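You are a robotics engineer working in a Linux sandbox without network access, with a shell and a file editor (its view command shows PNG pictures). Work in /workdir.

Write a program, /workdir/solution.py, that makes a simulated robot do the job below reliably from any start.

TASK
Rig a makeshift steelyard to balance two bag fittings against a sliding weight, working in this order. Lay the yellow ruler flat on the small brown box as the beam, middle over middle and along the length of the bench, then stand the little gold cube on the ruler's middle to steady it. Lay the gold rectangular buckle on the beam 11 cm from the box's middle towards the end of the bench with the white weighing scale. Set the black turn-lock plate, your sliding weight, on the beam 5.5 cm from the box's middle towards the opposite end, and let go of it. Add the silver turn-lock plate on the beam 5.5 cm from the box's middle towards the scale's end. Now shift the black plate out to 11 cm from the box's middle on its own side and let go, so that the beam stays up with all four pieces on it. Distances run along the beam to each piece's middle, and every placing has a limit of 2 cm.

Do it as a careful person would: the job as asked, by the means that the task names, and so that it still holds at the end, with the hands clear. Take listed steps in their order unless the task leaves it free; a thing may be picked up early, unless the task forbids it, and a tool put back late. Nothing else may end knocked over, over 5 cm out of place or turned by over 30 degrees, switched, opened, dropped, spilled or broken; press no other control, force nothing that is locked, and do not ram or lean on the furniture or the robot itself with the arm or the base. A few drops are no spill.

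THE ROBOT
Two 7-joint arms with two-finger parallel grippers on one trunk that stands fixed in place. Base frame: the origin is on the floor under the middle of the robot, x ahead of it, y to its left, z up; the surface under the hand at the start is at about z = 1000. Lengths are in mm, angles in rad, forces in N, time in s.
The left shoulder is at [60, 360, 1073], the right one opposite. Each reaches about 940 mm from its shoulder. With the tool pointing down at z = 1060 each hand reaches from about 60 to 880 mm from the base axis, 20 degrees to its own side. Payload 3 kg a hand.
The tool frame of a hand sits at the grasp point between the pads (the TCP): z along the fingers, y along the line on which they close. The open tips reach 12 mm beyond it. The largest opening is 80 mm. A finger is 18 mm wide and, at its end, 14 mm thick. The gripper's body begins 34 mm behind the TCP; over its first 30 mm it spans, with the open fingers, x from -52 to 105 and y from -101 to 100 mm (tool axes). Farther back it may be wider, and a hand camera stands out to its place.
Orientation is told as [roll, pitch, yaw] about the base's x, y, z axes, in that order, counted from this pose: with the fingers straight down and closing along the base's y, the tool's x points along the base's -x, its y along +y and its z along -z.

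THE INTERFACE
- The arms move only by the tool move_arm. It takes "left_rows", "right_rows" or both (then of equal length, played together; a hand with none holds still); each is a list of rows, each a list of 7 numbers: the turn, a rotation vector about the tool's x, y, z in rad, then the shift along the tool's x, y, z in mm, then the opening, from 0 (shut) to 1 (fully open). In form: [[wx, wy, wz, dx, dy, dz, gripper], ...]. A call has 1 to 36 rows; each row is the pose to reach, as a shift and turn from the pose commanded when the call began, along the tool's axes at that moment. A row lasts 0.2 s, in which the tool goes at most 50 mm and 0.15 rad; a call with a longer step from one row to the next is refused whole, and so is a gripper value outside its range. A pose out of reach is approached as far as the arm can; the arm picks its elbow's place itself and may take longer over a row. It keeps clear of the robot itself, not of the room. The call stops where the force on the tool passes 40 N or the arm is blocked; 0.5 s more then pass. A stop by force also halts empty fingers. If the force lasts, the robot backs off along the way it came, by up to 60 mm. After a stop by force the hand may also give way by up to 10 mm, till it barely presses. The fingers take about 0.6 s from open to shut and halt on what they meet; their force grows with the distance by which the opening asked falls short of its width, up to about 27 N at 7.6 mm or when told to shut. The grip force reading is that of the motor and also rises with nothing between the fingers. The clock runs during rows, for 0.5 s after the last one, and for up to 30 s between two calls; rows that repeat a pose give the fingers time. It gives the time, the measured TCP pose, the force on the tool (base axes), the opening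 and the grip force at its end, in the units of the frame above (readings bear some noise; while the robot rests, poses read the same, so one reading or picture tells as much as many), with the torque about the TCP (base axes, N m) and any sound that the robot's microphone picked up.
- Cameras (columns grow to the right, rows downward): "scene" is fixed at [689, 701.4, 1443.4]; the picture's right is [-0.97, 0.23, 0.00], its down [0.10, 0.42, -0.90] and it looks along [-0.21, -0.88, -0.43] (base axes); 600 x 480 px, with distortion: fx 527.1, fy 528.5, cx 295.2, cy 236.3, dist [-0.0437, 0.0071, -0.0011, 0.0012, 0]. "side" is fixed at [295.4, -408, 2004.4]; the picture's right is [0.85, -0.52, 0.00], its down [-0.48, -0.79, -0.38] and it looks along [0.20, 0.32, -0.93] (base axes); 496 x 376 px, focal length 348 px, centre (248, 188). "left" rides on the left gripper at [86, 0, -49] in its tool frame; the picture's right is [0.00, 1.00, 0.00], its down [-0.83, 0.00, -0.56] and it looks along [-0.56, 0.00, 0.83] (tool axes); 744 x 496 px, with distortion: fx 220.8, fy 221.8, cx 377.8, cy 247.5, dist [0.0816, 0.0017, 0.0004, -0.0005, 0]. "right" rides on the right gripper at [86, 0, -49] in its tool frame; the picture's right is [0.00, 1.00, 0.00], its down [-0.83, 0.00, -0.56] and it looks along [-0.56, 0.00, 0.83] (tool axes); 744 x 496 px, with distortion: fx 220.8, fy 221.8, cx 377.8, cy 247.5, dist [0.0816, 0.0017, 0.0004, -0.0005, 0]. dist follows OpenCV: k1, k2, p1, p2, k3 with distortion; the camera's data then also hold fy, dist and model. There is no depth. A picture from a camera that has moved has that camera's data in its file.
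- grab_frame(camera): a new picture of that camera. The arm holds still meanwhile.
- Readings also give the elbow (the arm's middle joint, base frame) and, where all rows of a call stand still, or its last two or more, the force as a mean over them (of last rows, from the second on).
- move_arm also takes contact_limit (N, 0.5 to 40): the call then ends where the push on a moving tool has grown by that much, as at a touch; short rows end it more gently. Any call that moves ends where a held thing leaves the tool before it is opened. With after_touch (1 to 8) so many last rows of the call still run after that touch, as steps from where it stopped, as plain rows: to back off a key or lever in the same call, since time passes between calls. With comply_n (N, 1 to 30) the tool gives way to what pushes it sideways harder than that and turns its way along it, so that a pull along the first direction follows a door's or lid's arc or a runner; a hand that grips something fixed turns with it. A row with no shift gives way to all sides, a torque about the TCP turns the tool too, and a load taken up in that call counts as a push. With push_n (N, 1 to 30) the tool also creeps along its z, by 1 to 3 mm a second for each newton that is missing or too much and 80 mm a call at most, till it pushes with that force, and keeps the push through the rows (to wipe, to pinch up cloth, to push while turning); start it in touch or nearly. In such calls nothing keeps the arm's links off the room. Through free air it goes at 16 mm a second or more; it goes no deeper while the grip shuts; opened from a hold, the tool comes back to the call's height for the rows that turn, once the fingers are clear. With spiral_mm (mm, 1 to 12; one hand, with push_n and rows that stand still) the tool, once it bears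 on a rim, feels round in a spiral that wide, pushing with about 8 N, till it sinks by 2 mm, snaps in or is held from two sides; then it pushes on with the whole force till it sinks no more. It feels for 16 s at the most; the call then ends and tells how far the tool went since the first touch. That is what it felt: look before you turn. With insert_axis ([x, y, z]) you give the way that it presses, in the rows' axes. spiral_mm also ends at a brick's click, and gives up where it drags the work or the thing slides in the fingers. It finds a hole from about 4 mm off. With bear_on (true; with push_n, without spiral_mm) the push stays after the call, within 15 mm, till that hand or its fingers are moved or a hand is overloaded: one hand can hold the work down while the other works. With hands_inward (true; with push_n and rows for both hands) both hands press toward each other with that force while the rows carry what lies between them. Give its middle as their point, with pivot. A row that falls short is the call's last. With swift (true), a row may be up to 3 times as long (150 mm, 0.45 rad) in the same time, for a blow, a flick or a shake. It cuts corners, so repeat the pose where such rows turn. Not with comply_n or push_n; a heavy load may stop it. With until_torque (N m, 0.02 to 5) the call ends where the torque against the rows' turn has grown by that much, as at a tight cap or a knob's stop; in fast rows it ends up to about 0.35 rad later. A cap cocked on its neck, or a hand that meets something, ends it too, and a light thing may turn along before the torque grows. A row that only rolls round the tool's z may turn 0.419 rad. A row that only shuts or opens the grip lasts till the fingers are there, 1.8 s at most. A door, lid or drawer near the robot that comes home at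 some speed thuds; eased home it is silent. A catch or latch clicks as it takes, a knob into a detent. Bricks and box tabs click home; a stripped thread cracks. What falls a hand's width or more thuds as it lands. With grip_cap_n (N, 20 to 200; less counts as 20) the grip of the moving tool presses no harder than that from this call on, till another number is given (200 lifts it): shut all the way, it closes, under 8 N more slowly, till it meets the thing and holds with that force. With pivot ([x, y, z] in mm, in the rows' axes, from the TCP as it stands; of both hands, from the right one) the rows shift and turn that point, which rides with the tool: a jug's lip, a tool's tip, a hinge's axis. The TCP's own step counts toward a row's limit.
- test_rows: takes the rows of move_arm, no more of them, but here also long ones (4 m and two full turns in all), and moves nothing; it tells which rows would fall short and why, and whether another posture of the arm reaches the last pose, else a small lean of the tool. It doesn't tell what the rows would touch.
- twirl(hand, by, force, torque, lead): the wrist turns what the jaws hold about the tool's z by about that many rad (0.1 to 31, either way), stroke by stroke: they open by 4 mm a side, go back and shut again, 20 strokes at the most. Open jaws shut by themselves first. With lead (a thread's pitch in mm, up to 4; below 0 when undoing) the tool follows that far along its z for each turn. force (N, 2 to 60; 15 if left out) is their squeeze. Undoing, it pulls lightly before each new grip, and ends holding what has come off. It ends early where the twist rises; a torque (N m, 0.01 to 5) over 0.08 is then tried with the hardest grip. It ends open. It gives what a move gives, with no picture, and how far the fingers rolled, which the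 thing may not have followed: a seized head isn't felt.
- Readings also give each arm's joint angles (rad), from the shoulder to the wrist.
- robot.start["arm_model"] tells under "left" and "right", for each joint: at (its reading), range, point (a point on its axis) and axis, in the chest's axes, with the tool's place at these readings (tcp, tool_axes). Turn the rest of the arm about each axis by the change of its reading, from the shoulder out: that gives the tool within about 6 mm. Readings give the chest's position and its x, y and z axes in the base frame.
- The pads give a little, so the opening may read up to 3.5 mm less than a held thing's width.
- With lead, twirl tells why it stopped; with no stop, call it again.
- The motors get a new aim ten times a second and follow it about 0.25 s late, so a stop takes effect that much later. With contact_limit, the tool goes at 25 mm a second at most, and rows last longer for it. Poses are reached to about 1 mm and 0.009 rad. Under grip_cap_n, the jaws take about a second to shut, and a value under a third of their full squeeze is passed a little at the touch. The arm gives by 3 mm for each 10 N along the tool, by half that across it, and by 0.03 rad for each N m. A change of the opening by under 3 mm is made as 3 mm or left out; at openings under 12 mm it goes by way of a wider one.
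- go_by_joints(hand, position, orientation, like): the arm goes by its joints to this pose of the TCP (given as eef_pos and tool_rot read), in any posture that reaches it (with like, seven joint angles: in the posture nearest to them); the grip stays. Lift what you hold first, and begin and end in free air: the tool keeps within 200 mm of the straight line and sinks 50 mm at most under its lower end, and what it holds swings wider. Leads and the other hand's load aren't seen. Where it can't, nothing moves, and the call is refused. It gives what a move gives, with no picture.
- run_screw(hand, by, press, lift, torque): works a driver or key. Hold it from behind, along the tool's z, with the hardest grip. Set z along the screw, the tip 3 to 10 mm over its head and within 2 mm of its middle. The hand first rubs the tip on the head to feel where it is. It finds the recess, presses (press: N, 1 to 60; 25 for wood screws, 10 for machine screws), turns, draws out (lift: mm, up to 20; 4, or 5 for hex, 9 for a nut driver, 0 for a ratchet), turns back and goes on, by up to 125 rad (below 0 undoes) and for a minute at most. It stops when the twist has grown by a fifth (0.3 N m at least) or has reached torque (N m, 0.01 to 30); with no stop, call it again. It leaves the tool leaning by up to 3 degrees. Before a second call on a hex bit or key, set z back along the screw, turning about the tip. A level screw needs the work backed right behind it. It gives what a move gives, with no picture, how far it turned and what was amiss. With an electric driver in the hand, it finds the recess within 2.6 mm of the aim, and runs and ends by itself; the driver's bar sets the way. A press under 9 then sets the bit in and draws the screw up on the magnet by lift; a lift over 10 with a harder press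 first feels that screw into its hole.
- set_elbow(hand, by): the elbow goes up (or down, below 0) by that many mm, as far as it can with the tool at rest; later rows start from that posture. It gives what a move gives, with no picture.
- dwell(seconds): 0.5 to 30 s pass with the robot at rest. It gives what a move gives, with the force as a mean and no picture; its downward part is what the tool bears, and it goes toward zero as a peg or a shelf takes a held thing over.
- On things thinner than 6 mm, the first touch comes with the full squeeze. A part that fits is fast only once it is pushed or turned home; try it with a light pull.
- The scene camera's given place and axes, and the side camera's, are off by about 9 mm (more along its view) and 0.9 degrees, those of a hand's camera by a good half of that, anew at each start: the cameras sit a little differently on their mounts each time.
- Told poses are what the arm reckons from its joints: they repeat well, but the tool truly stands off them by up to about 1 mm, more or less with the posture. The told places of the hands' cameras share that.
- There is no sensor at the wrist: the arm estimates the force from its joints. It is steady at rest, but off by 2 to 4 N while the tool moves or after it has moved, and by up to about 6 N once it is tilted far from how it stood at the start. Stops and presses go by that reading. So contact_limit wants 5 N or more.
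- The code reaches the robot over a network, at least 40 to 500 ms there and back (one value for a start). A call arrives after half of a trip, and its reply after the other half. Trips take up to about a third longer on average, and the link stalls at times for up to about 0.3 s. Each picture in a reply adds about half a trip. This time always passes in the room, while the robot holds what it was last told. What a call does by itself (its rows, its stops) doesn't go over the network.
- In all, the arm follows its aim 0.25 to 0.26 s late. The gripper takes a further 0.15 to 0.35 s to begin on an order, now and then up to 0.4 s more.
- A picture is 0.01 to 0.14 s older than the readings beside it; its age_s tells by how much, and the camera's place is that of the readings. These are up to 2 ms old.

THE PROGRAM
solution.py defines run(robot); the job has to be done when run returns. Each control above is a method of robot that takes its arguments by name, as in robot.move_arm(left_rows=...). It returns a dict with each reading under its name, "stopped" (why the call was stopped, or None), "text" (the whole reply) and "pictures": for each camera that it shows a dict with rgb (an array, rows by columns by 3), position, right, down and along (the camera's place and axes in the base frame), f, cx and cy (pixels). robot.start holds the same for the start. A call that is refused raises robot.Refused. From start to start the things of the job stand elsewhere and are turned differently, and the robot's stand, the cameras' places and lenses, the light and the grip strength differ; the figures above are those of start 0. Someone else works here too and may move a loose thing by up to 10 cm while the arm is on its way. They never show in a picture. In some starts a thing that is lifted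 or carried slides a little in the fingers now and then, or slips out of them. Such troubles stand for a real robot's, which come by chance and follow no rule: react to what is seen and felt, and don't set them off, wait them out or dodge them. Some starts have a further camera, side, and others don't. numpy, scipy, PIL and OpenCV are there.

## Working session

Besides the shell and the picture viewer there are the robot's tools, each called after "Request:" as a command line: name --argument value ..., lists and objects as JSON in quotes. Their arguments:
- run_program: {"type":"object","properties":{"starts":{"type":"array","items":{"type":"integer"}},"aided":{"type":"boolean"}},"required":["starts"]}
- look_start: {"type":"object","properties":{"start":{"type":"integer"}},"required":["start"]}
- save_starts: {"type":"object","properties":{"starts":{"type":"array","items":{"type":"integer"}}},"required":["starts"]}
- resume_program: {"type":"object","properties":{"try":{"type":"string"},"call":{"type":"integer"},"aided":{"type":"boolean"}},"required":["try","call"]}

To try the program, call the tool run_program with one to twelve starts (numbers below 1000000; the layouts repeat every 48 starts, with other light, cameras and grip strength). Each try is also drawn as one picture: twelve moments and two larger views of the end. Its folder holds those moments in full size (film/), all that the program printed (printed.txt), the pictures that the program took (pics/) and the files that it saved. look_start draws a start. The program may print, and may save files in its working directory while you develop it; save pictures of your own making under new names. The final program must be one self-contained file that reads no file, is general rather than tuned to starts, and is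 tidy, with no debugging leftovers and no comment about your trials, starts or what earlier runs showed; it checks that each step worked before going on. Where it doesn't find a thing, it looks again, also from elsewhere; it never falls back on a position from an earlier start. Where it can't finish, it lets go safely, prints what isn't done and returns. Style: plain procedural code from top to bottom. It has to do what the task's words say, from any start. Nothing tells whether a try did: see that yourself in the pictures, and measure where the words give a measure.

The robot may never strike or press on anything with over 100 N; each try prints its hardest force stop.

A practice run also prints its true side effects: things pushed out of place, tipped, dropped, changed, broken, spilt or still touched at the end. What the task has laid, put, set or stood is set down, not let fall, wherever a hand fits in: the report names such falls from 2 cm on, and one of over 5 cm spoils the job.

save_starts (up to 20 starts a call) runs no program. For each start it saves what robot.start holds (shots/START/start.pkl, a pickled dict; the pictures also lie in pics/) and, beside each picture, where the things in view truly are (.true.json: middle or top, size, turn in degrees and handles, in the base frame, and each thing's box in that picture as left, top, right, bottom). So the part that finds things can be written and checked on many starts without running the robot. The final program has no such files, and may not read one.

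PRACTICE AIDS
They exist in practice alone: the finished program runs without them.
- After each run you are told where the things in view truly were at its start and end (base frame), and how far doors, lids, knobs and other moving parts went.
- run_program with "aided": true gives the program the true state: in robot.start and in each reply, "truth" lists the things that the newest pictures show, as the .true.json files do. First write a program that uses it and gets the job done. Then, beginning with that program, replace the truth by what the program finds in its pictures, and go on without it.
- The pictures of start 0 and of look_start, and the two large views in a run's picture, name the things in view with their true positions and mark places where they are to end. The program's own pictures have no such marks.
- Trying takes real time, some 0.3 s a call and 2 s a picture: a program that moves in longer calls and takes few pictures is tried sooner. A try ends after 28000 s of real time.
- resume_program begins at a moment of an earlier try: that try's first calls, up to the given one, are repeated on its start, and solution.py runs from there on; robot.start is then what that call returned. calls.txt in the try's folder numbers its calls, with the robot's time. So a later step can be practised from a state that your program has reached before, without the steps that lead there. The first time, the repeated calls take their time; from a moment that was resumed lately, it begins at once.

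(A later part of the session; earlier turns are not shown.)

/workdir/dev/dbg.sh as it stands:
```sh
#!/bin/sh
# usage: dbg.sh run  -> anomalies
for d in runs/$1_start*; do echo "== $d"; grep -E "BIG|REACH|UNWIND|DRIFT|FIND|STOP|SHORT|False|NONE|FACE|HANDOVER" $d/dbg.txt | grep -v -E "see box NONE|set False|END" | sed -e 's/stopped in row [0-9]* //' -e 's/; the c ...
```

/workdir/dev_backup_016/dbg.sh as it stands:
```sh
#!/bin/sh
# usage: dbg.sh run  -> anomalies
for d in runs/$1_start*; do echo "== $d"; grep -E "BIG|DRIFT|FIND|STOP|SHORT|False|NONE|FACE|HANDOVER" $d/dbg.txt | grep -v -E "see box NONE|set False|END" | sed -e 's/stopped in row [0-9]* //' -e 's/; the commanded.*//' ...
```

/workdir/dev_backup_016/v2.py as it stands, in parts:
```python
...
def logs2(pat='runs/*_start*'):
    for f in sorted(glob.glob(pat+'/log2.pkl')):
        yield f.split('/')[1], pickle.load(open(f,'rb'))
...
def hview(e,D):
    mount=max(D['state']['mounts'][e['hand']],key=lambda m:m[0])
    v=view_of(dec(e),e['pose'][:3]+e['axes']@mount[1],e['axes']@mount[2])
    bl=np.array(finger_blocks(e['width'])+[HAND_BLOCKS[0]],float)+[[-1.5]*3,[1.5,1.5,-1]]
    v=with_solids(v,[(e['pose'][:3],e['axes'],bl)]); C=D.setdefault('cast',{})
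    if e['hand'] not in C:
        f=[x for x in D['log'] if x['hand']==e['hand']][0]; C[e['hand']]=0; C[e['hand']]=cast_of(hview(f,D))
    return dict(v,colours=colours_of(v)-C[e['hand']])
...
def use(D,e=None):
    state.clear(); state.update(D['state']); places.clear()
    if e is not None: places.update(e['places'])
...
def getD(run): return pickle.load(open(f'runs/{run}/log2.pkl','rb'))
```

Request:
run_program --starts '[120,121,122,124,126,127,128,129,131,132,134,135]' --aided true

```text
start 120: the program ran to its end; ended at 309 s after 110 calls; force stops 0; side effects: none; picture: runs/028_start120/film.png
truly, at the start (base frame, mm): ruler middle [678.0, -176.0, 1001.0], turned -90.0 degrees; small brown box middle [570.0, 0.0, 1035.0], turned -90.0 degrees; letter die middle [433.0, -178.0, 1011.0], turned -19.0 degrees; buckle middle [669.0, 199.0, 1002.0], turned -127.0 degrees; turn-lock plate middle [490.0, 250.0, 1008.0], turned -90.0 degrees; turn-lock plate middle [410.0, 10.0, 1008.0], turned -90.0 degrees; counting scale tare key middle [453.0, 538.0, 1050.0], slid to -0.0 (shut 0.0, open 2.0); sample key middle [453.0, 566.0, 1050.0], slid to -0.0 (shut 0.0, open 2.0); eyelet box middle [635.0, 650.0, 1170.0], turned -87.0 degrees; zip stop box middle [635.0, 650.0, 1126.0], turned -93.0 degrees; counting scale pan middle [608.0, 670.0, 1099.0], slid to 0.5 (shut -2.0, open 12.0)
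truly, at the end (base frame, mm): ruler middle [569.0, 0.0, 1071.0], turned -89.0 degrees; small brown box middle [570.0, 0.0, 1035.0], turned -90.0 degrees; letter die middle [569.0, -2.0, 1084.0], turned 0.0 degrees; buckle middle [569.0, 108.0, 1075.0], turned -90.0 degrees; turn-lock plate middle [571.0, -112.0, 1081.0], turned -90.0 degrees; turn-lock plate middle [570.0, 55.0, 1081.0], turned -90.0 degrees; eyelet box middle [635.0, 650.0, 1170.0], turned -87.0 degrees; zip stop box middle [635.0, 650.0, 1126.0], turned -93.0 degrees; counting scale pan middle [608.0, 670.0, 1099.0], slid to 0.5 (shut -2.0, open 12.0); parcel tape roll middle [520.0, -750.0, 1072.0], turned 91.0 degrees; counting scale middle [580.0, 670.0, 1040.0], turned -90.0 degrees; parcel tape roll middle [520.0, -750.0, 1024.0], turned 37.0 degrees; parcel tape roll middle [671.0, -721.0, 1072.0], turned -71.0 degrees; lid middle [670.0, -830.0, 1222.0], turned -90.0 degrees; parcel tape roll middle [670.0, -720.0, 1024.0], turned -82.0 degrees
truly, parts that move: counting scale tare key slides from 0 (shut) to 2 (open) mm: -0 at the start, -0 to -0 on the way, -0 at the end; sample key slides from 0 (shut) to 2 (open) mm: -0 at the start, -0 to -0 on the way, -0 at the end; counting scale pan slides from -2 (shut) to 12 (open) mm: 0.5 at the start, 0.5 to 0.5 on the way, 0.5 at the end
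Done: the beam is up with all four pieces in their places.

start 121: the program ran to its end; ended at 250 s after 108 calls; force stops 0; side effects: none; picture: runs/028_start121/film.png
truly, at the start (base frame, mm): ruler middle [721.0, -301.0, 1001.0], turned -90.0 degrees; small brown box middle [670.0, 100.0, 1035.0], turned -90.0 degrees; letter die middle [488.0, -161.0, 1011.0], turned 119.0 degrees; buckle middle [556.0, 279.0, 1002.0], turned 96.0 degrees; turn-lock plate middle [590.0, 350.0, 1008.0], turned -90.0 degrees; turn-lock plate middle [510.0, 110.0, 1008.0], turned -90.0 degrees; counting scale tare key middle [553.0, 638.0, 1050.0], slid to -0.0 (shut 0.0, open 2.0)
truly, at the end (base frame, mm): ruler middle [671.0, 100.0, 1071.0], turned -90.0 degrees; small brown box middle [670.0, 100.0, 1035.0], turned -90.0 degrees; letter die middle [672.0, 99.0, 1084.0], turned -180.0 degrees; buckle middle [669.0, 210.0, 1075.0], turned 90.0 degrees; turn-lock plate middle [673.0, -11.0, 1081.0], turned -89.0 degrees; turn-lock plate middle [671.0, 156.0, 1081.0], turned -89.0 degrees; parcel tape roll middle [620.0, -650.0, 1072.0], turned 91.0 degrees; parcel tape roll middle [620.0, -650.0, 1024.0], turned 37.0 degrees; small tape roll middle [550.0, -821.0, 1081.0], turned -90.0 degrees; lid middle [770.0, -730.0, 1222.0], turned -90.0 degrees; tape stand middle [550.0, -830.0, 1057.0], turned -90.0 degrees; zip stop box middle [735.0, 750.0, 1126.0], turned -93.0 degrees; counting scale pan middle [708.0, 770.0, 1099.0], slid to 0.5 (shut -2.0, open 12.0); parcel tape roll middle [771.0, -621.0, 1072.0], turned -71.0 degrees
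truly, parts that move: counting scale tare key slides from 0 (shut) to 2 (open) mm: -0 at the start, -0 to -0 on the way, -0 at the end; sample key slides from 0 (shut) to 2 (open) mm: -0 at the start, -0 to -0 on the way, -0 at the end; counting scale pan slides from -2 (shut) to 12 (open) mm: 0.5 at the start, 0.5 to 0.5 on the way, 0.5 at the end
Done: the beam is up with all four pieces in their places.

start 122: the program ran to its end; ended at 391 s after 179 calls; force stops 0; side effects: none; picture: runs/028_start122/film.png
truly, at the start (base frame, mm): ruler middle [510.0, -340.0, 1001.0], turned -90.0 degrees; small brown box middle [670.0, 50.0, 1035.0], turned -90.0 degrees; letter die middle [495.0, -95.0, 1011.0], turned -91.0 degrees; buckle middle [658.0, 211.0, 1002.0], turned 11.0 degrees; turn-lock plate middle [590.0, 300.0, 1008.0], turned -90.0 degrees; turn-lock plate middle [510.0, 60.0, 1008.0], turned -90.0 degrees; counting scale tare key middle [553.0, 588.0, 1050.0], slid to -0.0 (shut 0.0, open 2.0); sample key middle [553.0, 616.0, 1050.0], slid to -0.0 (shut 0.0, open 2.0)
truly, at the end (base frame, mm): ruler middle [673.0, 50.0, 1071.0], turned -90.0 degrees; small brown box middle [670.0, 50.0, 1035.0], turned -90.0 degrees; letter die middle [674.0, 50.0, 1084.0], turned -89.0 degrees; buckle middle [671.0, 159.0, 1075.0], turned -90.0 degrees; turn-lock plate middle [675.0, -61.0, 1081.0], turned -90.0 degrees; turn-lock plate middle [674.0, 106.0, 1081.0], turned -90.0 degrees; parcel tape roll middle [620.0, -700.0, 1072.0], turned 91.0 degrees; parcel tape roll middle [620.0, -700.0, 1024.0], turned 37.0 degrees; counting scale pan middle [708.0, 720.0, 1099.0], slid to 0.5 (shut -2.0, open 12.0); counting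 scale middle [680.0, 720.0, 1040.0], turned -90.0 degrees; small tape roll middle [550.0, -871.0, 1081.0], turned -90.0 degrees
truly, parts that move: counting scale tare key slides from 0 (shut) to 2 (open) mm: -0 at the start, -0 to -0 on the way, -0 at the end; sample key slides from 0 (shut) to 2 (open) mm: -0 at the start, -0 to -0 on the way, -0 at the end; counting scale pan slides from -2 (shut) to 12 (open) mm: 0.5 at the start, 0.5 to 0.5 on the way, 0.5 at the end
Done: the beam is up with all four pieces in their places.

start 124: the program ran to its end; ended at 265 s after 117 calls; force stops 0; side effects: none; picture: runs/028_start124/film.png
truly, at the start (base frame, mm): ruler middle [481.0, -135.0, 1001.0], turned -90.0 degrees; small brown box middle [570.0, -100.0, 1035.0], turned -90.0 degrees; letter die middle [416.0, -181.0, 1011.0], turned -161.0 degrees; buckle middle [644.0, 139.0, 1002.0], turned 177.0 degrees; turn-lock plate middle [490.0, 150.0, 1008.0], turned -90.0 degrees; turn-lock plate middle [410.0, -90.0, 1008.0], turned -90.0 degrees; eyelet box middle [635.0, 550.0, 1170.0], turned -87.0 degrees; counting scale tare key middle [453.0, 438.0, 1050.0], slid to -0.0 (shut 0.0, open 2.0); zip stop box middle [635.0, 550.0, 1126.0], turned -93.0 degrees; sample key middle [453.0, 466.0, 1050.0], slid to -0.0 (shut 0.0, open 2.0); counting scale pan middle [608.0, 570.0, 1099.0], slid to 0.5 (shut -2.0, open 12.0); counting scale middle [580.0, 570.0, 1040.0], turned -90.0 degrees; order sheet middle [870.0, -370.0, 1000.0], its own corners [[792.0, -535.0, 1000.0], [999.0, -498.0, 1000.0], [948.0, -206.0, 1000.0], [741.0, -242.0, 1000.0]], 100% lying open
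truly, at the end (base frame, mm): ruler middle [567.0, -99.0, 1071.0], turned -90.0 degrees; small brown box middle [570.0, -100.0, 1035.0], turned -90.0 degrees; letter die middle [566.0, -101.0, 1084.0], turned -90.0 degrees; buckle middle [567.0, 10.0, 1075.0], turned 90.0 degrees; turn-lock plate middle [566.0, -211.0, 1081.0], turned -91.0 degrees; turn-lock plate middle [568.0, -43.0, 1081.0], turned -90.0 degrees; sample key middle [453.0, 466.0, 1050.0], slid to -0.0 (shut 0.0, open 2.0); counting scale tare key middle [453.0, 438.0, 1050.0], slid to -0.0 (shut 0.0, open 2.0); eyelet box middle [635.0, 550.0, 1170.0], turned -87.0 degrees; counting scale pan middle [608.0, 570.0, 1099.0], slid to 0.5 (shut -2.0, open 12.0); zip stop box middle [635.0, 550.0, 1126.0], turned -93.0 degrees; counting scale middle [580.0, 570.0, 1040.0], turned -90.0 degrees; parcel tape roll middle [520.0, -850.0, 1072.0], turned 91.0 degrees; parcel tape roll middle [520.0, -850.0, 1024.0], turned 37.0 degrees
truly, parts that move: counting scale tare key slides from 0 (shut) to 2 (open) mm: -0 at the start, -0 to -0 on the way, -0 at the end; sample key slides from 0 (shut) to 2 (open) mm: -0 at the start, -0 to -0 on the way, -0 at the end; counting scale pan slides from -2 (shut) to 12 (open) mm: 0.5 at the start, 0.5 to 0.5 on the way, 0.5 at the end
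Done: the beam is up with all four pieces in their places.

start 126: the program ran to its end; ended at 311 s after 116 calls; force stops 0; side effects: none; picture: runs/028_start126/film.png
truly, at the start (base frame, mm): ruler middle [519.0, -390.0, 1001.0], turned -90.0 degrees; small brown box middle [670.0, 0.0, 1035.0], turned -90.0 degrees; letter die middle [646.0, -287.0, 1011.0], turned -62.0 degrees; buckle middle [523.0, 173.0, 1002.0], turned -20.0 degrees; turn-lock plate middle [590.0, 250.0, 1008.0], turned -90.0 degrees; turn-lock plate middle [510.0, 10.0, 1008.0], turned -90.0 degrees; counting scale tare key middle [553.0, 538.0, 1050.0], slid to -0.0 (shut 0.0, open 2.0); sample key middle [553.0, 566.0, 1050.0], slid to -0.0 (shut 0.0, open 2.0)
truly, at the end (base frame, mm): ruler middle [670.0, -1.0, 1071.0], turned 90.0 degrees; small brown box middle [670.0, 0.0, 1035.0], turned -90.0 degrees; letter die middle [670.0, 1.0, 1084.0], turned 1.0 degrees; buckle middle [670.0, 111.0, 1075.0], turned -90.0 degrees; turn-lock plate middle [674.0, -110.0, 1081.0], turned -89.0 degrees; turn-lock plate middle [669.0, 58.0, 1081.0], turned -89.0 degrees; parcel tape roll middle [620.0, -750.0, 1072.0], turned 91.0 degrees; parcel tape roll middle [620.0, -750.0, 1024.0], turned 37.0 degrees
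truly, parts that move: counting scale tare key slides from 0 (shut) to 2 (open) mm: -0 at the start, -0 to -0 on the way, -0 at the end; sample key slides from 0 (shut) to 2 (open) mm: -0 at the start, -0 to -0 on the way, -0 at the end; counting scale pan slides from -2 (shut) to 12 (open) mm: 0.5 at the start, 0.5 to 0.5 on the way, 0.5 at the end
Done: the beam is up with all four pieces in their places.

start 127: the program ran to its end; ended at 356 s after 150 calls; force stops 0; side effects: none; picture: runs/028_start127/film.png
truly, at the start (base frame, mm): ruler middle [597.0, -22.0, 1001.0], turned -90.0 degrees; small brown box middle [670.0, 50.0, 1035.0], turned -90.0 degrees; letter die middle [567.0, -237.0, 1011.0], turned 74.0 degrees; buckle middle [500.0, 181.0, 1002.0], turned -118.0 degrees; turn-lock plate middle [590.0, 300.0, 1008.0], turned -90.0 degrees; turn-lock plate middle [510.0, 60.0, 1008.0], turned -90.0 degrees; counting scale tare key middle [553.0, 588.0, 1050.0], slid to -0.0 (shut 0.0, open 2.0); order sheet middle [970.0, -220.0, 1000.0], its own corners [[892.0, -385.0, 1000.0], [1099.0, -348.0, 1000.0], [1048.0, -56.0, 1000.0], [841.0, -92.0, 1000.0]], 100% lying open
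truly, at the end (base frame, mm): ruler middle [668.0, 51.0, 1071.0], turned -90.0 degrees; small brown box middle [670.0, 50.0, 1035.0], turned -90.0 degrees; letter die middle [667.0, 49.0, 1084.0], turned 91.0 degrees; buckle middle [669.0, 160.0, 1075.0], turned -90.0 degrees; turn-lock plate middle [670.0, -61.0, 1081.0], turned -89.0 degrees; turn-lock plate middle [666.0, 105.0, 1081.0], turned -90.0 degrees; parcel tape roll middle [620.0, -700.0, 1072.0], turned 91.0 degrees; parcel tape roll middle [620.0, -700.0, 1024.0], turned 37.0 degrees; small tape roll middle [550.0, -871.0, 1081.0], turned -90.0 degrees
truly, parts that move: counting scale tare key slides from 0 (shut) to 2 (open) mm: -0 at the start, -0 to -0 on the way, -0 at the end; sample key slides from 0 (shut) to 2 (open) mm: -0 at the start, -0 to -0 on the way, -0 at the end; counting scale pan slides from -2 (shut) to 12 (open) mm: 0.5 at the start, 0.5 to 0.5 on the way, 0.5 at the end
Done: the beam is up with all four pieces in their places.

start 128: the program ran to its end; ended at 296 s after 124 calls; force stops 0; side effects: none; picture: runs/028_start128/film.png
truly, at the start (base frame, mm): ruler middle [766.0, -465.0, 1001.0], turned -90.0 degrees; small brown box middle [720.0, -50.0, 1035.0], turned -90.0 degrees; letter die middle [542.0, -207.0, 1011.0], turned 49.0 degrees; buckle middle [530.0, -132.0, 1002.0], turned 115.0 degrees; turn-lock plate middle [640.0, 200.0, 1008.0], turned -90.0 degrees; turn-lock plate middle [560.0, -40.0, 1008.0], turned -90.0 degrees; counting scale tare key middle [603.0, 488.0, 1050.0], slid to -0.0 (shut 0.0, open 2.0); sample key middle [603.0, 516.0, 1050.0], slid to -0.0 (shut 0.0, open 2.0)
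truly, at the end (base frame, mm): ruler middle [727.0, -49.0, 1071.0], turned 90.0 degrees; small brown box middle [720.0, -50.0, 1035.0], turned -90.0 degrees; letter die middle [729.0, -50.0, 1084.0], turned 91.0 degrees; buckle middle [729.0, 62.0, 1075.0], turned 90.0 degrees; turn-lock plate middle [728.0, -161.0, 1081.0], turned -89.0 degrees; turn-lock plate middle [729.0, 4.0, 1081.0], turned -89.0 degrees; sample key middle [603.0, 516.0, 1050.0], slid to -0.0 (shut 0.0, open 2.0); counting scale tare key middle [603.0, 488.0, 1050.0], slid to -0.0 (shut 0.0, open 2.0); eyelet box middle [785.0, 600.0, 1170.0], turned -87.0 degrees; counting scale pan middle [758.0, 620.0, 1099.0], slid to 0.5 (shut -2.0, open 12.0); zip stop box middle [785.0, 600.0, 1126.0], turned -93.0 degrees; counting scale middle [730.0, 620.0, 1040.0], turned -90.0 degrees
truly, parts that move: counting scale tare key slides from 0 (shut) to 2 (open) mm: -0 at the start, -0 to -0 on the way, -0 at the end; sample key slides from 0 (shut) to 2 (open) mm: -0 at the start, -0 to -0 on the way, -0 at the end; counting scale pan slides from -2 (shut) to 12 (open) mm: 0.5 at the start, 0.5 to 0.5 on the way, 0.5 at the end
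Done: the beam is up with all four pieces in their places.

start 129: the program ran to its end; ended at 302 s after 128 calls; force stops 0; side effects: none; picture: runs/028_start129/film.png
truly, at the start (base frame, mm): ruler middle [499.0, -236.0, 1001.0], turned -90.0 degrees; small brown box middle [670.0, -50.0, 1035.0], turned -90.0 degrees; letter die middle [753.0, -238.0, 1011.0], turned -163.0 degrees; buckle middle [669.0, 242.0, 1002.0], turned 126.0 degrees; turn-lock plate middle [590.0, 200.0, 1008.0], turned -90.0 degrees; turn-lock plate middle [510.0, -40.0, 1008.0], turned -90.0 degrees; counting scale tare key middle [553.0, 488.0, 1050.0], slid to -0.0 (shut 0.0, open 2.0); sample key middle [553.0, 516.0, 1050.0], slid to -0.0 (shut 0.0, open 2.0); eyelet box middle [735.0, 600.0, 1170.0], turned -87.0 degrees; zip stop box middle [735.0, 600.0, 1126.0], turned -93.0 degrees; counting scale pan middle [708.0, 620.0, 1099.0], slid to 0.5 (shut -2.0, open 12.0); counting scale middle [680.0, 620.0, 1040.0], turned -90.0 degrees
truly, at the end (base frame, mm): ruler middle [670.0, -56.0, 1071.0], turned -90.0 degrees; small brown box middle [670.0, -50.0, 1035.0], turned -90.0 degrees; letter die middle [667.0, -48.0, 1084.0], turned 90.0 degrees; buckle middle [671.0, 56.0, 1075.0], turned 90.0 degrees; turn-lock plate middle [670.0, -159.0, 1081.0], turned -90.0 degrees; turn-lock plate middle [668.0, 7.0, 1081.0], turned -89.0 degrees; counting scale middle [680.0, 620.0, 1040.0], turned -90.0 degrees; parcel tape roll middle [620.0, -800.0, 1072.0], turned 91.0 degrees
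truly, parts that move: counting scale tare key slides from 0 (shut) to 2 (open) mm: -0 at the start, -0 to -0 on the way, -0 at the end; sample key slides from 0 (shut) to 2 (open) mm: -0 at the start, -0 to -0 on the way, -0 at the end; counting scale pan slides from -2 (shut) to 12 (open) mm: 0.5 at the start, 0.5 to 0.5 on the way, 0.5 at the end
Done: the beam is up with all four pieces in their places.

start 131: the program ran to its end; ended at 342 s after 131 calls; force stops 0; side effects: none; picture: runs/028_start131/film.png
truly, at the start (base frame, mm): ruler middle [833.0, -205.0, 1001.0], turned -90.0 degrees; small brown box middle [720.0, 0.0, 1035.0], turned -90.0 degrees; letter die middle [749.0, -321.0, 1011.0], turned 145.0 degrees; buckle middle [559.0, 210.0, 1002.0], turned 66.0 degrees; turn-lock plate middle [640.0, 250.0, 1008.0], turned -90.0 degrees; turn-lock plate middle [560.0, 10.0, 1008.0], turned -90.0 degrees; counting scale tare key middle [603.0, 538.0, 1050.0], slid to -0.0 (shut 0.0, open 2.0); sample key middle [603.0, 566.0, 1050.0], slid to -0.0 (shut 0.0, open 2.0); eyelet box middle [785.0, 650.0, 1170.0], turned -87.0 degrees
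truly, at the end (base frame, mm): ruler middle [720.0, 0.0, 1071.0], turned -90.0 degrees; small brown box middle [720.0, 0.0, 1035.0], turned -90.0 degrees; letter die middle [720.0, -1.0, 1084.0], turned -180.0 degrees; buckle middle [721.0, 109.0, 1075.0], turned 90.0 degrees; turn-lock plate middle [720.0, -109.0, 1081.0], turned -89.0 degrees; turn-lock plate middle [717.0, 54.0, 1081.0], turned -89.0 degrees; parcel tape roll middle [670.0, -750.0, 1072.0], turned 91.0 degrees; counting scale pan middle [758.0, 670.0, 1099.0], slid to 0.5 (shut -2.0, open 12.0); parcel tape roll middle [670.0, -750.0, 1024.0], turned 37.0 degrees
truly, parts that move: counting scale tare key slides from 0 (shut) to 2 (open) mm: -0 at the start, -0 to -0 on the way, -0 at the end; sample key slides from 0 (shut) to 2 (open) mm: -0 at the start, -0 to -0 on the way, -0 at the end; counting scale pan slides from -2 (shut) to 12 (open) mm: 0.5 at the start, 0.5 to 0.5 on the way, 0.5 at the end
Done: the beam is up with all four pieces in their places.

start 132: the program ran to its end; ended at 467 s after 187 calls; force stops 0; side effects: none; picture: runs/028_start132/film.png
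truly, at the start (base frame, mm): ruler middle [826.0, -129.0, 1001.0], turned -90.0 degrees; small brown box middle [770.0, 100.0, 1035.0], turned -90.0 degrees; letter die middle [614.0, -230.0, 1011.0], turned -94.0 degrees; buckle middle [712.0, 292.0, 1002.0], turned -161.0 degrees; turn-lock plate middle [690.0, 350.0, 1008.0], turned -90.0 degrees; turn-lock plate middle [610.0, 110.0, 1008.0], turned -90.0 degrees; counting scale tare key middle [653.0, 638.0, 1050.0], slid to -0.0 (shut 0.0, open 2.0); sample key middle [653.0, 666.0, 1050.0], slid to -0.0 (shut 0.0, open 2.0)
truly, at the end (base frame, mm): ruler middle [770.0, 101.0, 1071.0], turned -90.0 degrees; small brown box middle [770.0, 100.0, 1035.0], turned -90.0 degrees; letter die middle [771.0, 100.0, 1084.0], turned -90.0 degrees; buckle middle [767.0, 211.0, 1075.0], turned -90.0 degrees; turn-lock plate middle [769.0, -9.0, 1081.0], turned -180.0 degrees; turn-lock plate middle [771.0, 157.0, 1081.0], turned -90.0 degrees; parcel tape roll middle [720.0, -650.0, 1072.0], turned 91.0 degrees; parcel tape roll middle [720.0, -650.0, 1024.0], turned 37.0 degrees; small tape roll middle [650.0, -821.0, 1081.0], turned -90.0 degrees
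truly, parts that move: counting scale tare key slides from 0 (shut) to 2 (open) mm: -0 at the start, -0 to -0 on the way, -0 at the end; sample key slides from 0 (shut) to 2 (open) mm: -0 at the start, -0 to -0 on the way, -0 at the end; counting scale pan slides from -2 (shut) to 12 (open) mm: 0.5 at the start, 0.5 to 0.5 on the way, 0.5 at the end
Done: the beam is up with all four pieces in their places.

start 134: the program ran to its end; ended at 327 s after 133 calls; force stops 0; side effects: none; picture: runs/028_start134/film.png
truly, at the start (base frame, mm): ruler middle [506.0, -407.0, 1001.0], turned -90.0 degrees; small brown box middle [670.0, 0.0, 1035.0], turned -90.0 degrees; letter die middle [738.0, -236.0, 1011.0], turned -91.0 degrees; buckle middle [574.0, 156.0, 1002.0], turned 173.0 degrees; turn-lock plate middle [590.0, 250.0, 1008.0], turned -90.0 degrees; turn-lock plate middle [510.0, 10.0, 1008.0], turned -90.0 degrees; counting scale tare key middle [553.0, 538.0, 1050.0], slid to -0.0 (shut 0.0, open 2.0)
truly, at the end (base frame, mm): ruler middle [671.0, 1.0, 1071.0], turned 91.0 degrees; small brown box middle [670.0, 0.0, 1035.0], turned -90.0 degrees; letter die middle [671.0, 0.0, 1084.0], turned -90.0 degrees; buckle middle [671.0, 111.0, 1075.0], turned 90.0 degrees; turn-lock plate middle [675.0, -110.0, 1081.0], turned -89.0 degrees; turn-lock plate middle [673.0, 57.0, 1081.0], turned -90.0 degrees; parcel tape roll middle [620.0, -750.0, 1072.0], turned 91.0 degrees; parcel tape roll middle [620.0, -750.0, 1024.0], turned 37.0 degrees
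truly, parts that move: counting scale tare key slides from 0 (shut) to 2 (open) mm: -0 at the start, -0 to -0 on the way, -0 at the end; sample key slides from 0 (shut) to 2 (open) mm: -0 at the start, -0 to -0 on the way, -0 at the end; counting scale pan slides from -2 (shut) to 12 (open) mm: 0.5 at the start, 0.5 to 0.5 on the way, 0.5 at the end
Done: the beam is up with all four pieces in their places.

start 135: the program ran to its end; ended at 297 s after 121 calls; force stops 0; side effects: none; picture: runs/028_start135/film.png
truly, at the start (base frame, mm): ruler middle [484.0, -504.0, 1001.0], turned -90.0 degrees; small brown box middle [670.0, -50.0, 1035.0], turned -90.0 degrees; letter die middle [720.0, -364.0, 1011.0], turned 58.0 degrees; buckle middle [567.0, 127.0, 1002.0], turned -120.0 degrees; turn-lock plate middle [590.0, 200.0, 1008.0], turned -90.0 degrees; turn-lock plate middle [510.0, -40.0, 1008.0], turned -90.0 degrees; counting scale tare key middle [553.0, 488.0, 1050.0], slid to -0.0 (shut 0.0, open 2.0); sample key middle [553.0, 516.0, 1050.0], slid to -0.0 (shut 0.0, open 2.0); eyelet box middle [735.0, 600.0, 1170.0], turned -87.0 degrees; zip stop box middle [735.0, 600.0, 1126.0], turned -93.0 degrees; counting scale pan middle [708.0, 620.0, 1099.0], slid to 0.5 (shut -2.0, open 12.0)
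truly, at the end (base frame, mm): ruler middle [670.0, -50.0, 1071.0], turned 90.0 degrees; small brown box middle [670.0, -50.0, 1035.0], turned -90.0 degrees; letter die middle [670.0, -50.0, 1084.0], turned 91.0 degrees; buckle middle [669.0, 59.0, 1075.0], turned -89.0 degrees; turn-lock plate middle [674.0, -161.0, 1081.0], turned -90.0 degrees; turn-lock plate middle [671.0, 5.0, 1081.0], turned -89.0 degrees; counting scale middle [680.0, 620.0, 1040.0], turned -90.0 degrees; parcel tape roll middle [620.0, -800.0, 1072.0], turned 91.0 degrees
truly, parts that move: counting scale tare key slides from 0 (shut) to 2 (open) mm: -0 at the start, -0 to -0 on the way, -0 at the end; sample key slides from 0 (shut) to 2 (open) mm: -0 at the start, -0 to -0 on the way, -0 at the end; counting scale pan slides from -2 (shut) to 12 (open) mm: 0.5 at the start, 0.5 to 0.5 on the way, 0.5 at the end
Done: the beam is up with all four pieces in their places.
```

```bash
cd /workdir && dev/dbg.sh 028 | grep -v -E "plate NONE|DRIFT True|ruler NONE|FACE tipped False" | cut -c1-125 | head -90; grep -E "ruler|box" runs/028_start128/dbg.txt | cut -c1-120 | head -14
```

```text
== runs/028_start120
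  survey:  cube (430 -187 1000 y69) err -3 -9 0 a-1 BIG buckle (668 192 1000 y52) err -1 -7 0 a0 BIG
== runs/028_start121
 76.3 #9 see ruler (721 -235 1000 y89) err 0 66 0 a0 BIG fit 0.37 2.6s
== runs/028_start122
 118.3 #12 see ruler (510 -334 1000 y90) err 0 6 0 a0 BIG fit 0.62 0.5s
149.9 SLIP
 154.9 FIND cube [ 546. -1. 1046.] true [ 522 -48 1000 0]
 184.1 check False cube moved
 184.1 pick False w 39.8 cube (550 14 1000 y93) err 1 1 0 a1
 184.1 FIND cube [ 550. 14. 1000.] true [ 549 13 1000 0]
 186.5 #23 see cube NONE 
227.9 SLIP
 232.4 FIND cube [ 550. 13. 1040.] true [ 551 8 1000 0]
== runs/028_start124
== runs/028_start126
 82.8 #9 see ruler (519 -399 1000 y89) err 0 -9 0 a0 BIG fit 0.63 0.6s
 193.1 check False gone black plate (589 248 1000 y89) err -76 -39 0 a3 BIG
 196.6 pick False w 23.8 black plate (589 248 1000 y89) err -76 -39 0 a3 BIG
 196.6 FIND black plate [ 589. 248. 1000.] true [ 665 287 1000 0]
== runs/028_start127
 90.6 #9 see ruler (596 -109 1000 y89) err -1 -87 0 a0 BIG fit 0.40 1.1s
173.2 SLIP
 178.6 FIND buckle [ 611. 159. 1095.] true [ 587 156 1000 0]
264.2 SLIP
 269.0 FIND silver plate [ 569. 104. 1096.] true [ 546 88 1000 0]
== runs/028_start128
  survey:  33.8 survey 150s box (726 -49 1000 y89) err 6 1 0 a0 BIG
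 78.0 #9 see ruler (766 -531 1000 y90) err 0 -66 0 a0 BIG fit 0.43 1.3s
== runs/028_start129
150.7 SLIP
 155.6 FIND buckle [ 670. 242. 1036.] true [ 670 242 1000 0]
== runs/028_start131
  survey:  buckle (552 213 1000 y66) err -7 3 0 a0 BIG
 84.7 pick False w 51.1 ruler (833 -204 1000 y90) err 24 54 0 a0 BIG
 84.7 FIND ruler [ 833. -204. 1000.] true [ 809 -258 1000 0]
 118.0 #12 see ruler (809 -193 1000 y90) err 0 65 0 a0 BIG fit 0.42 1.3s
215.8 SLIP
 221.1 FIND black plate [ 638. 261. 1079.] true [ 638 256 1000 0]
== runs/028_start132
  survey:  black plate (688 356 1000 y88) err -2 6 0 a-1 BIG
 176.3 #15 see ruler (680 -166 1000 y90) err 1 -87 0 a1 BIG fit 0.42 0.5s
279.1 SLIP
 288.2 FIND black plate [ 673. 105. 1092.] true [ 673 120 1000 0]
318.9 SLIP
 325.6 FIND black plate [ 731. 57. 1126.] true [ 697 51 1000 0]
417.6 SLIP
 425.0 FIND black plate [ 768. -7. 1105.] true [ 767 1 1073 0]
== runs/028_start134
 87.8 pick False w 51.0 ruler (506 -407 1000 y89) err -70 45 0 a-1 BIG
 87.8 FIND ruler [ 506. -407. 1000.] true [ 576 -452 1000 0]
== runs/028_start135
 70.2 check False ruler moved
 70.2 pick False w 51.0 ruler (472 -558 1000 y89) err 0 1 0 a0
 70.2 FIND ruler [ 472. -558. 1000.] true [ 472 -559 1000 0]
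 98.9 #12 see ruler (464 -603 1000 y89) err 0 -6 0 a0 BIG fit 0.65 0.5s
  33.8 survey 150s box (726 -49 1000 y89) err 6 1 0 a0 BIG; ruler (769 -466 1000 y89) err 3 -1 0 a0; cube (543 -207 1000
  33.8 PLAN 6s ruler 0 -> ruler right turn 180 lean 0 off 0 lift 0 [ 726.4  -49.4 1070.     4.7]
  69.5      #8 see ruler (765 -469 1000 y89) err -1 -4 0 a0 fit 0.72 3.7s
  78.0      #9 see ruler (766 -531 1000 y90) err 0 -66 0 a0 BIG fit 0.43 1.3s
  80.0   pick True w 32.9 h 0.5 ruler (765 -466 1000 y89) err -1 0 0 a0
  91.8      #10 see box NONE fit 0.00 2.0s
  91.8    release ruler (726 -49 1071 y270) err -1 0 -1 a0 ruler tilt 0.0
 100.0      #11 see box (721 -50 1000 y90) err 1 0 0 a1 fit 0.55 1.0s
 100.0      #11 see ruler (729 -49 1070 y270) err 2 0 0 a0 fit 0.65 1.6s
 118.1    release cube (729 -50 1074 y90) err 0 1 -1 a0 ruler tilt 0.0
 123.0      #14 see box (722 -50 1000 y90) err 2 0 0 a0 fit 0.46 1.0s
 123.0      #14 see ruler (729 -49 1070 y270) err 2 0 0 a0 fit 0.59 2.1s
 158.7    release buckle (728 60 1074 y90) err -2 -2 0 a0 ruler tilt 0.0
 166.2      #17 see box (719 -50 1000 y90) err -1 0 0 a1 fit 0.46 0.2s
```

```bash
cd /workdir && cat > dev/moves.py <<'E'
exec(open('/workdir/dev/v2.py').read())
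n=0
for run,D in logs2('runs/0[12]*_*'):
    n+=1; L=D['log']; r0=next((e['truth']['ruler'] for e in L if 'ruler' in e['truth']),None)
    if r0 is None: continue
    seq=[]; last=r0
    for i,e in enumerate(L):
        t=e['truth'].get('ruler')
        if t is None: continue
        if t[2]>1003 or e['tag']==['carry']: break
        if e['tag']==['pick_up'] and i and L[i-1]['tag']==['pick_up'] and np.linalg.norm(t[:2]-e['pose'][:2])<25 and abs(e['width']-51)<1 and np.linalg.norm(t[:2]-last[:2])<4: break
        if np.linalg.norm(t[:2]-last[:2])>4:
            seq.append('%s h%d (%d %d)'%(e['tag'][0][:4],e['pose'][2]-1000,*(t[:2]-last[:2]))); last=t
    if seq: print(run,seq)
print(n)
E
python dev/moves.py
```

```text
016_start35 ['find h201 (-26 79)']
016_start36 ['pick h73 (-147 77)']
016_start8 ['pick h71 (3 -83)', 'find h199 (1 -5)']
017_start49 ['pick h72 (71 -26)', 'find h200 (8 -3)']
017_start52 ['pick h11 (80 -18)']
017_start53 ['pick h11 (-63 61)']
018_start66 ['pick h12 (-72 45)']
018_start69 ['pick h12 (2 62)']
018_start70 ['pick h73 (-24 -34)', 'find h200 (-18 -23)']
019_start35 ['find h199 (-44 -69)']
024_start13 ['pick h12 (-58 37)']
026_start27 ['pick h12 (85 -45)']
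028_start131 ['find h200 (-24 -53)']
028_start132 ['insp h154 (-147 50)']
028_start134 ['pick h12 (70 -45)']
028_start135 ['pick h72 (-12 -55)', 'find h199 (-8 -38)']
91
```

```bash
cd /workdir && sed -n 2,14p runs/018_start69/dbg.txt | cut -c1-130; cat > dev/t30.py <<'E'
exec(open('/workdir/dev/v2.py').read())
ims=[]
for run in ('028_start128','028_start120','028_start132'):
    D=getD(run); L=D['log']
    i=[i for i,e in enumerate(L) if e['tag']==['set_down']][0]
    for e in (L[i-1],L[i]):
        use(D,e); v=hview(e,D); ims.append(cv2.resize(np.clip(v['rgb'],0,255).astype(np.uint8),None,fx=.6,fy=.6))
cv2.imwrite('v/t30.png',np.vstack([np.hstack(ims[0::2]),np.hstack(ims[1::2])])[...,::-1])
E
python dev/t30.py
```

```text
  33.9 PLAN 3s ruler 0 -> ruler right turn 180 lean 0 off 0 lift 0 [ 669.2   -2.1 1070.     4.7]
  65.1      #8 see ruler (680 -373 1000 y90) err 0 -4 0 a0 fit 0.70 2.7s
  74.6      #9 see ruler (681 -312 1000 y90) err -1 -5 0 a0 fit 0.53 0.8s
  74.6    stays_put ruler False
  76.9   pick True w 33.0 h 0.0 ruler (680 -366 1000 y90) err -2 -59 0 a1 BIG
  87.1      #10 see box NONE fit 0.00 0.9s
  87.1    stays_put box None
  90.1      #11 see box NONE fit 0.00 0.4s
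  90.1    stays_put box None
  90.1    release ruler (669 -2 1071 y270) err 1 60 1 a1 BIG ruler tilt 0.0
  94.2   set True
  98.9      #12 see box (671 1 1000 y88) err 1 1 0 a-1 fit 0.37 0.8s
  98.9      #12 see ruler NONE fit 0.00 0.9s
```

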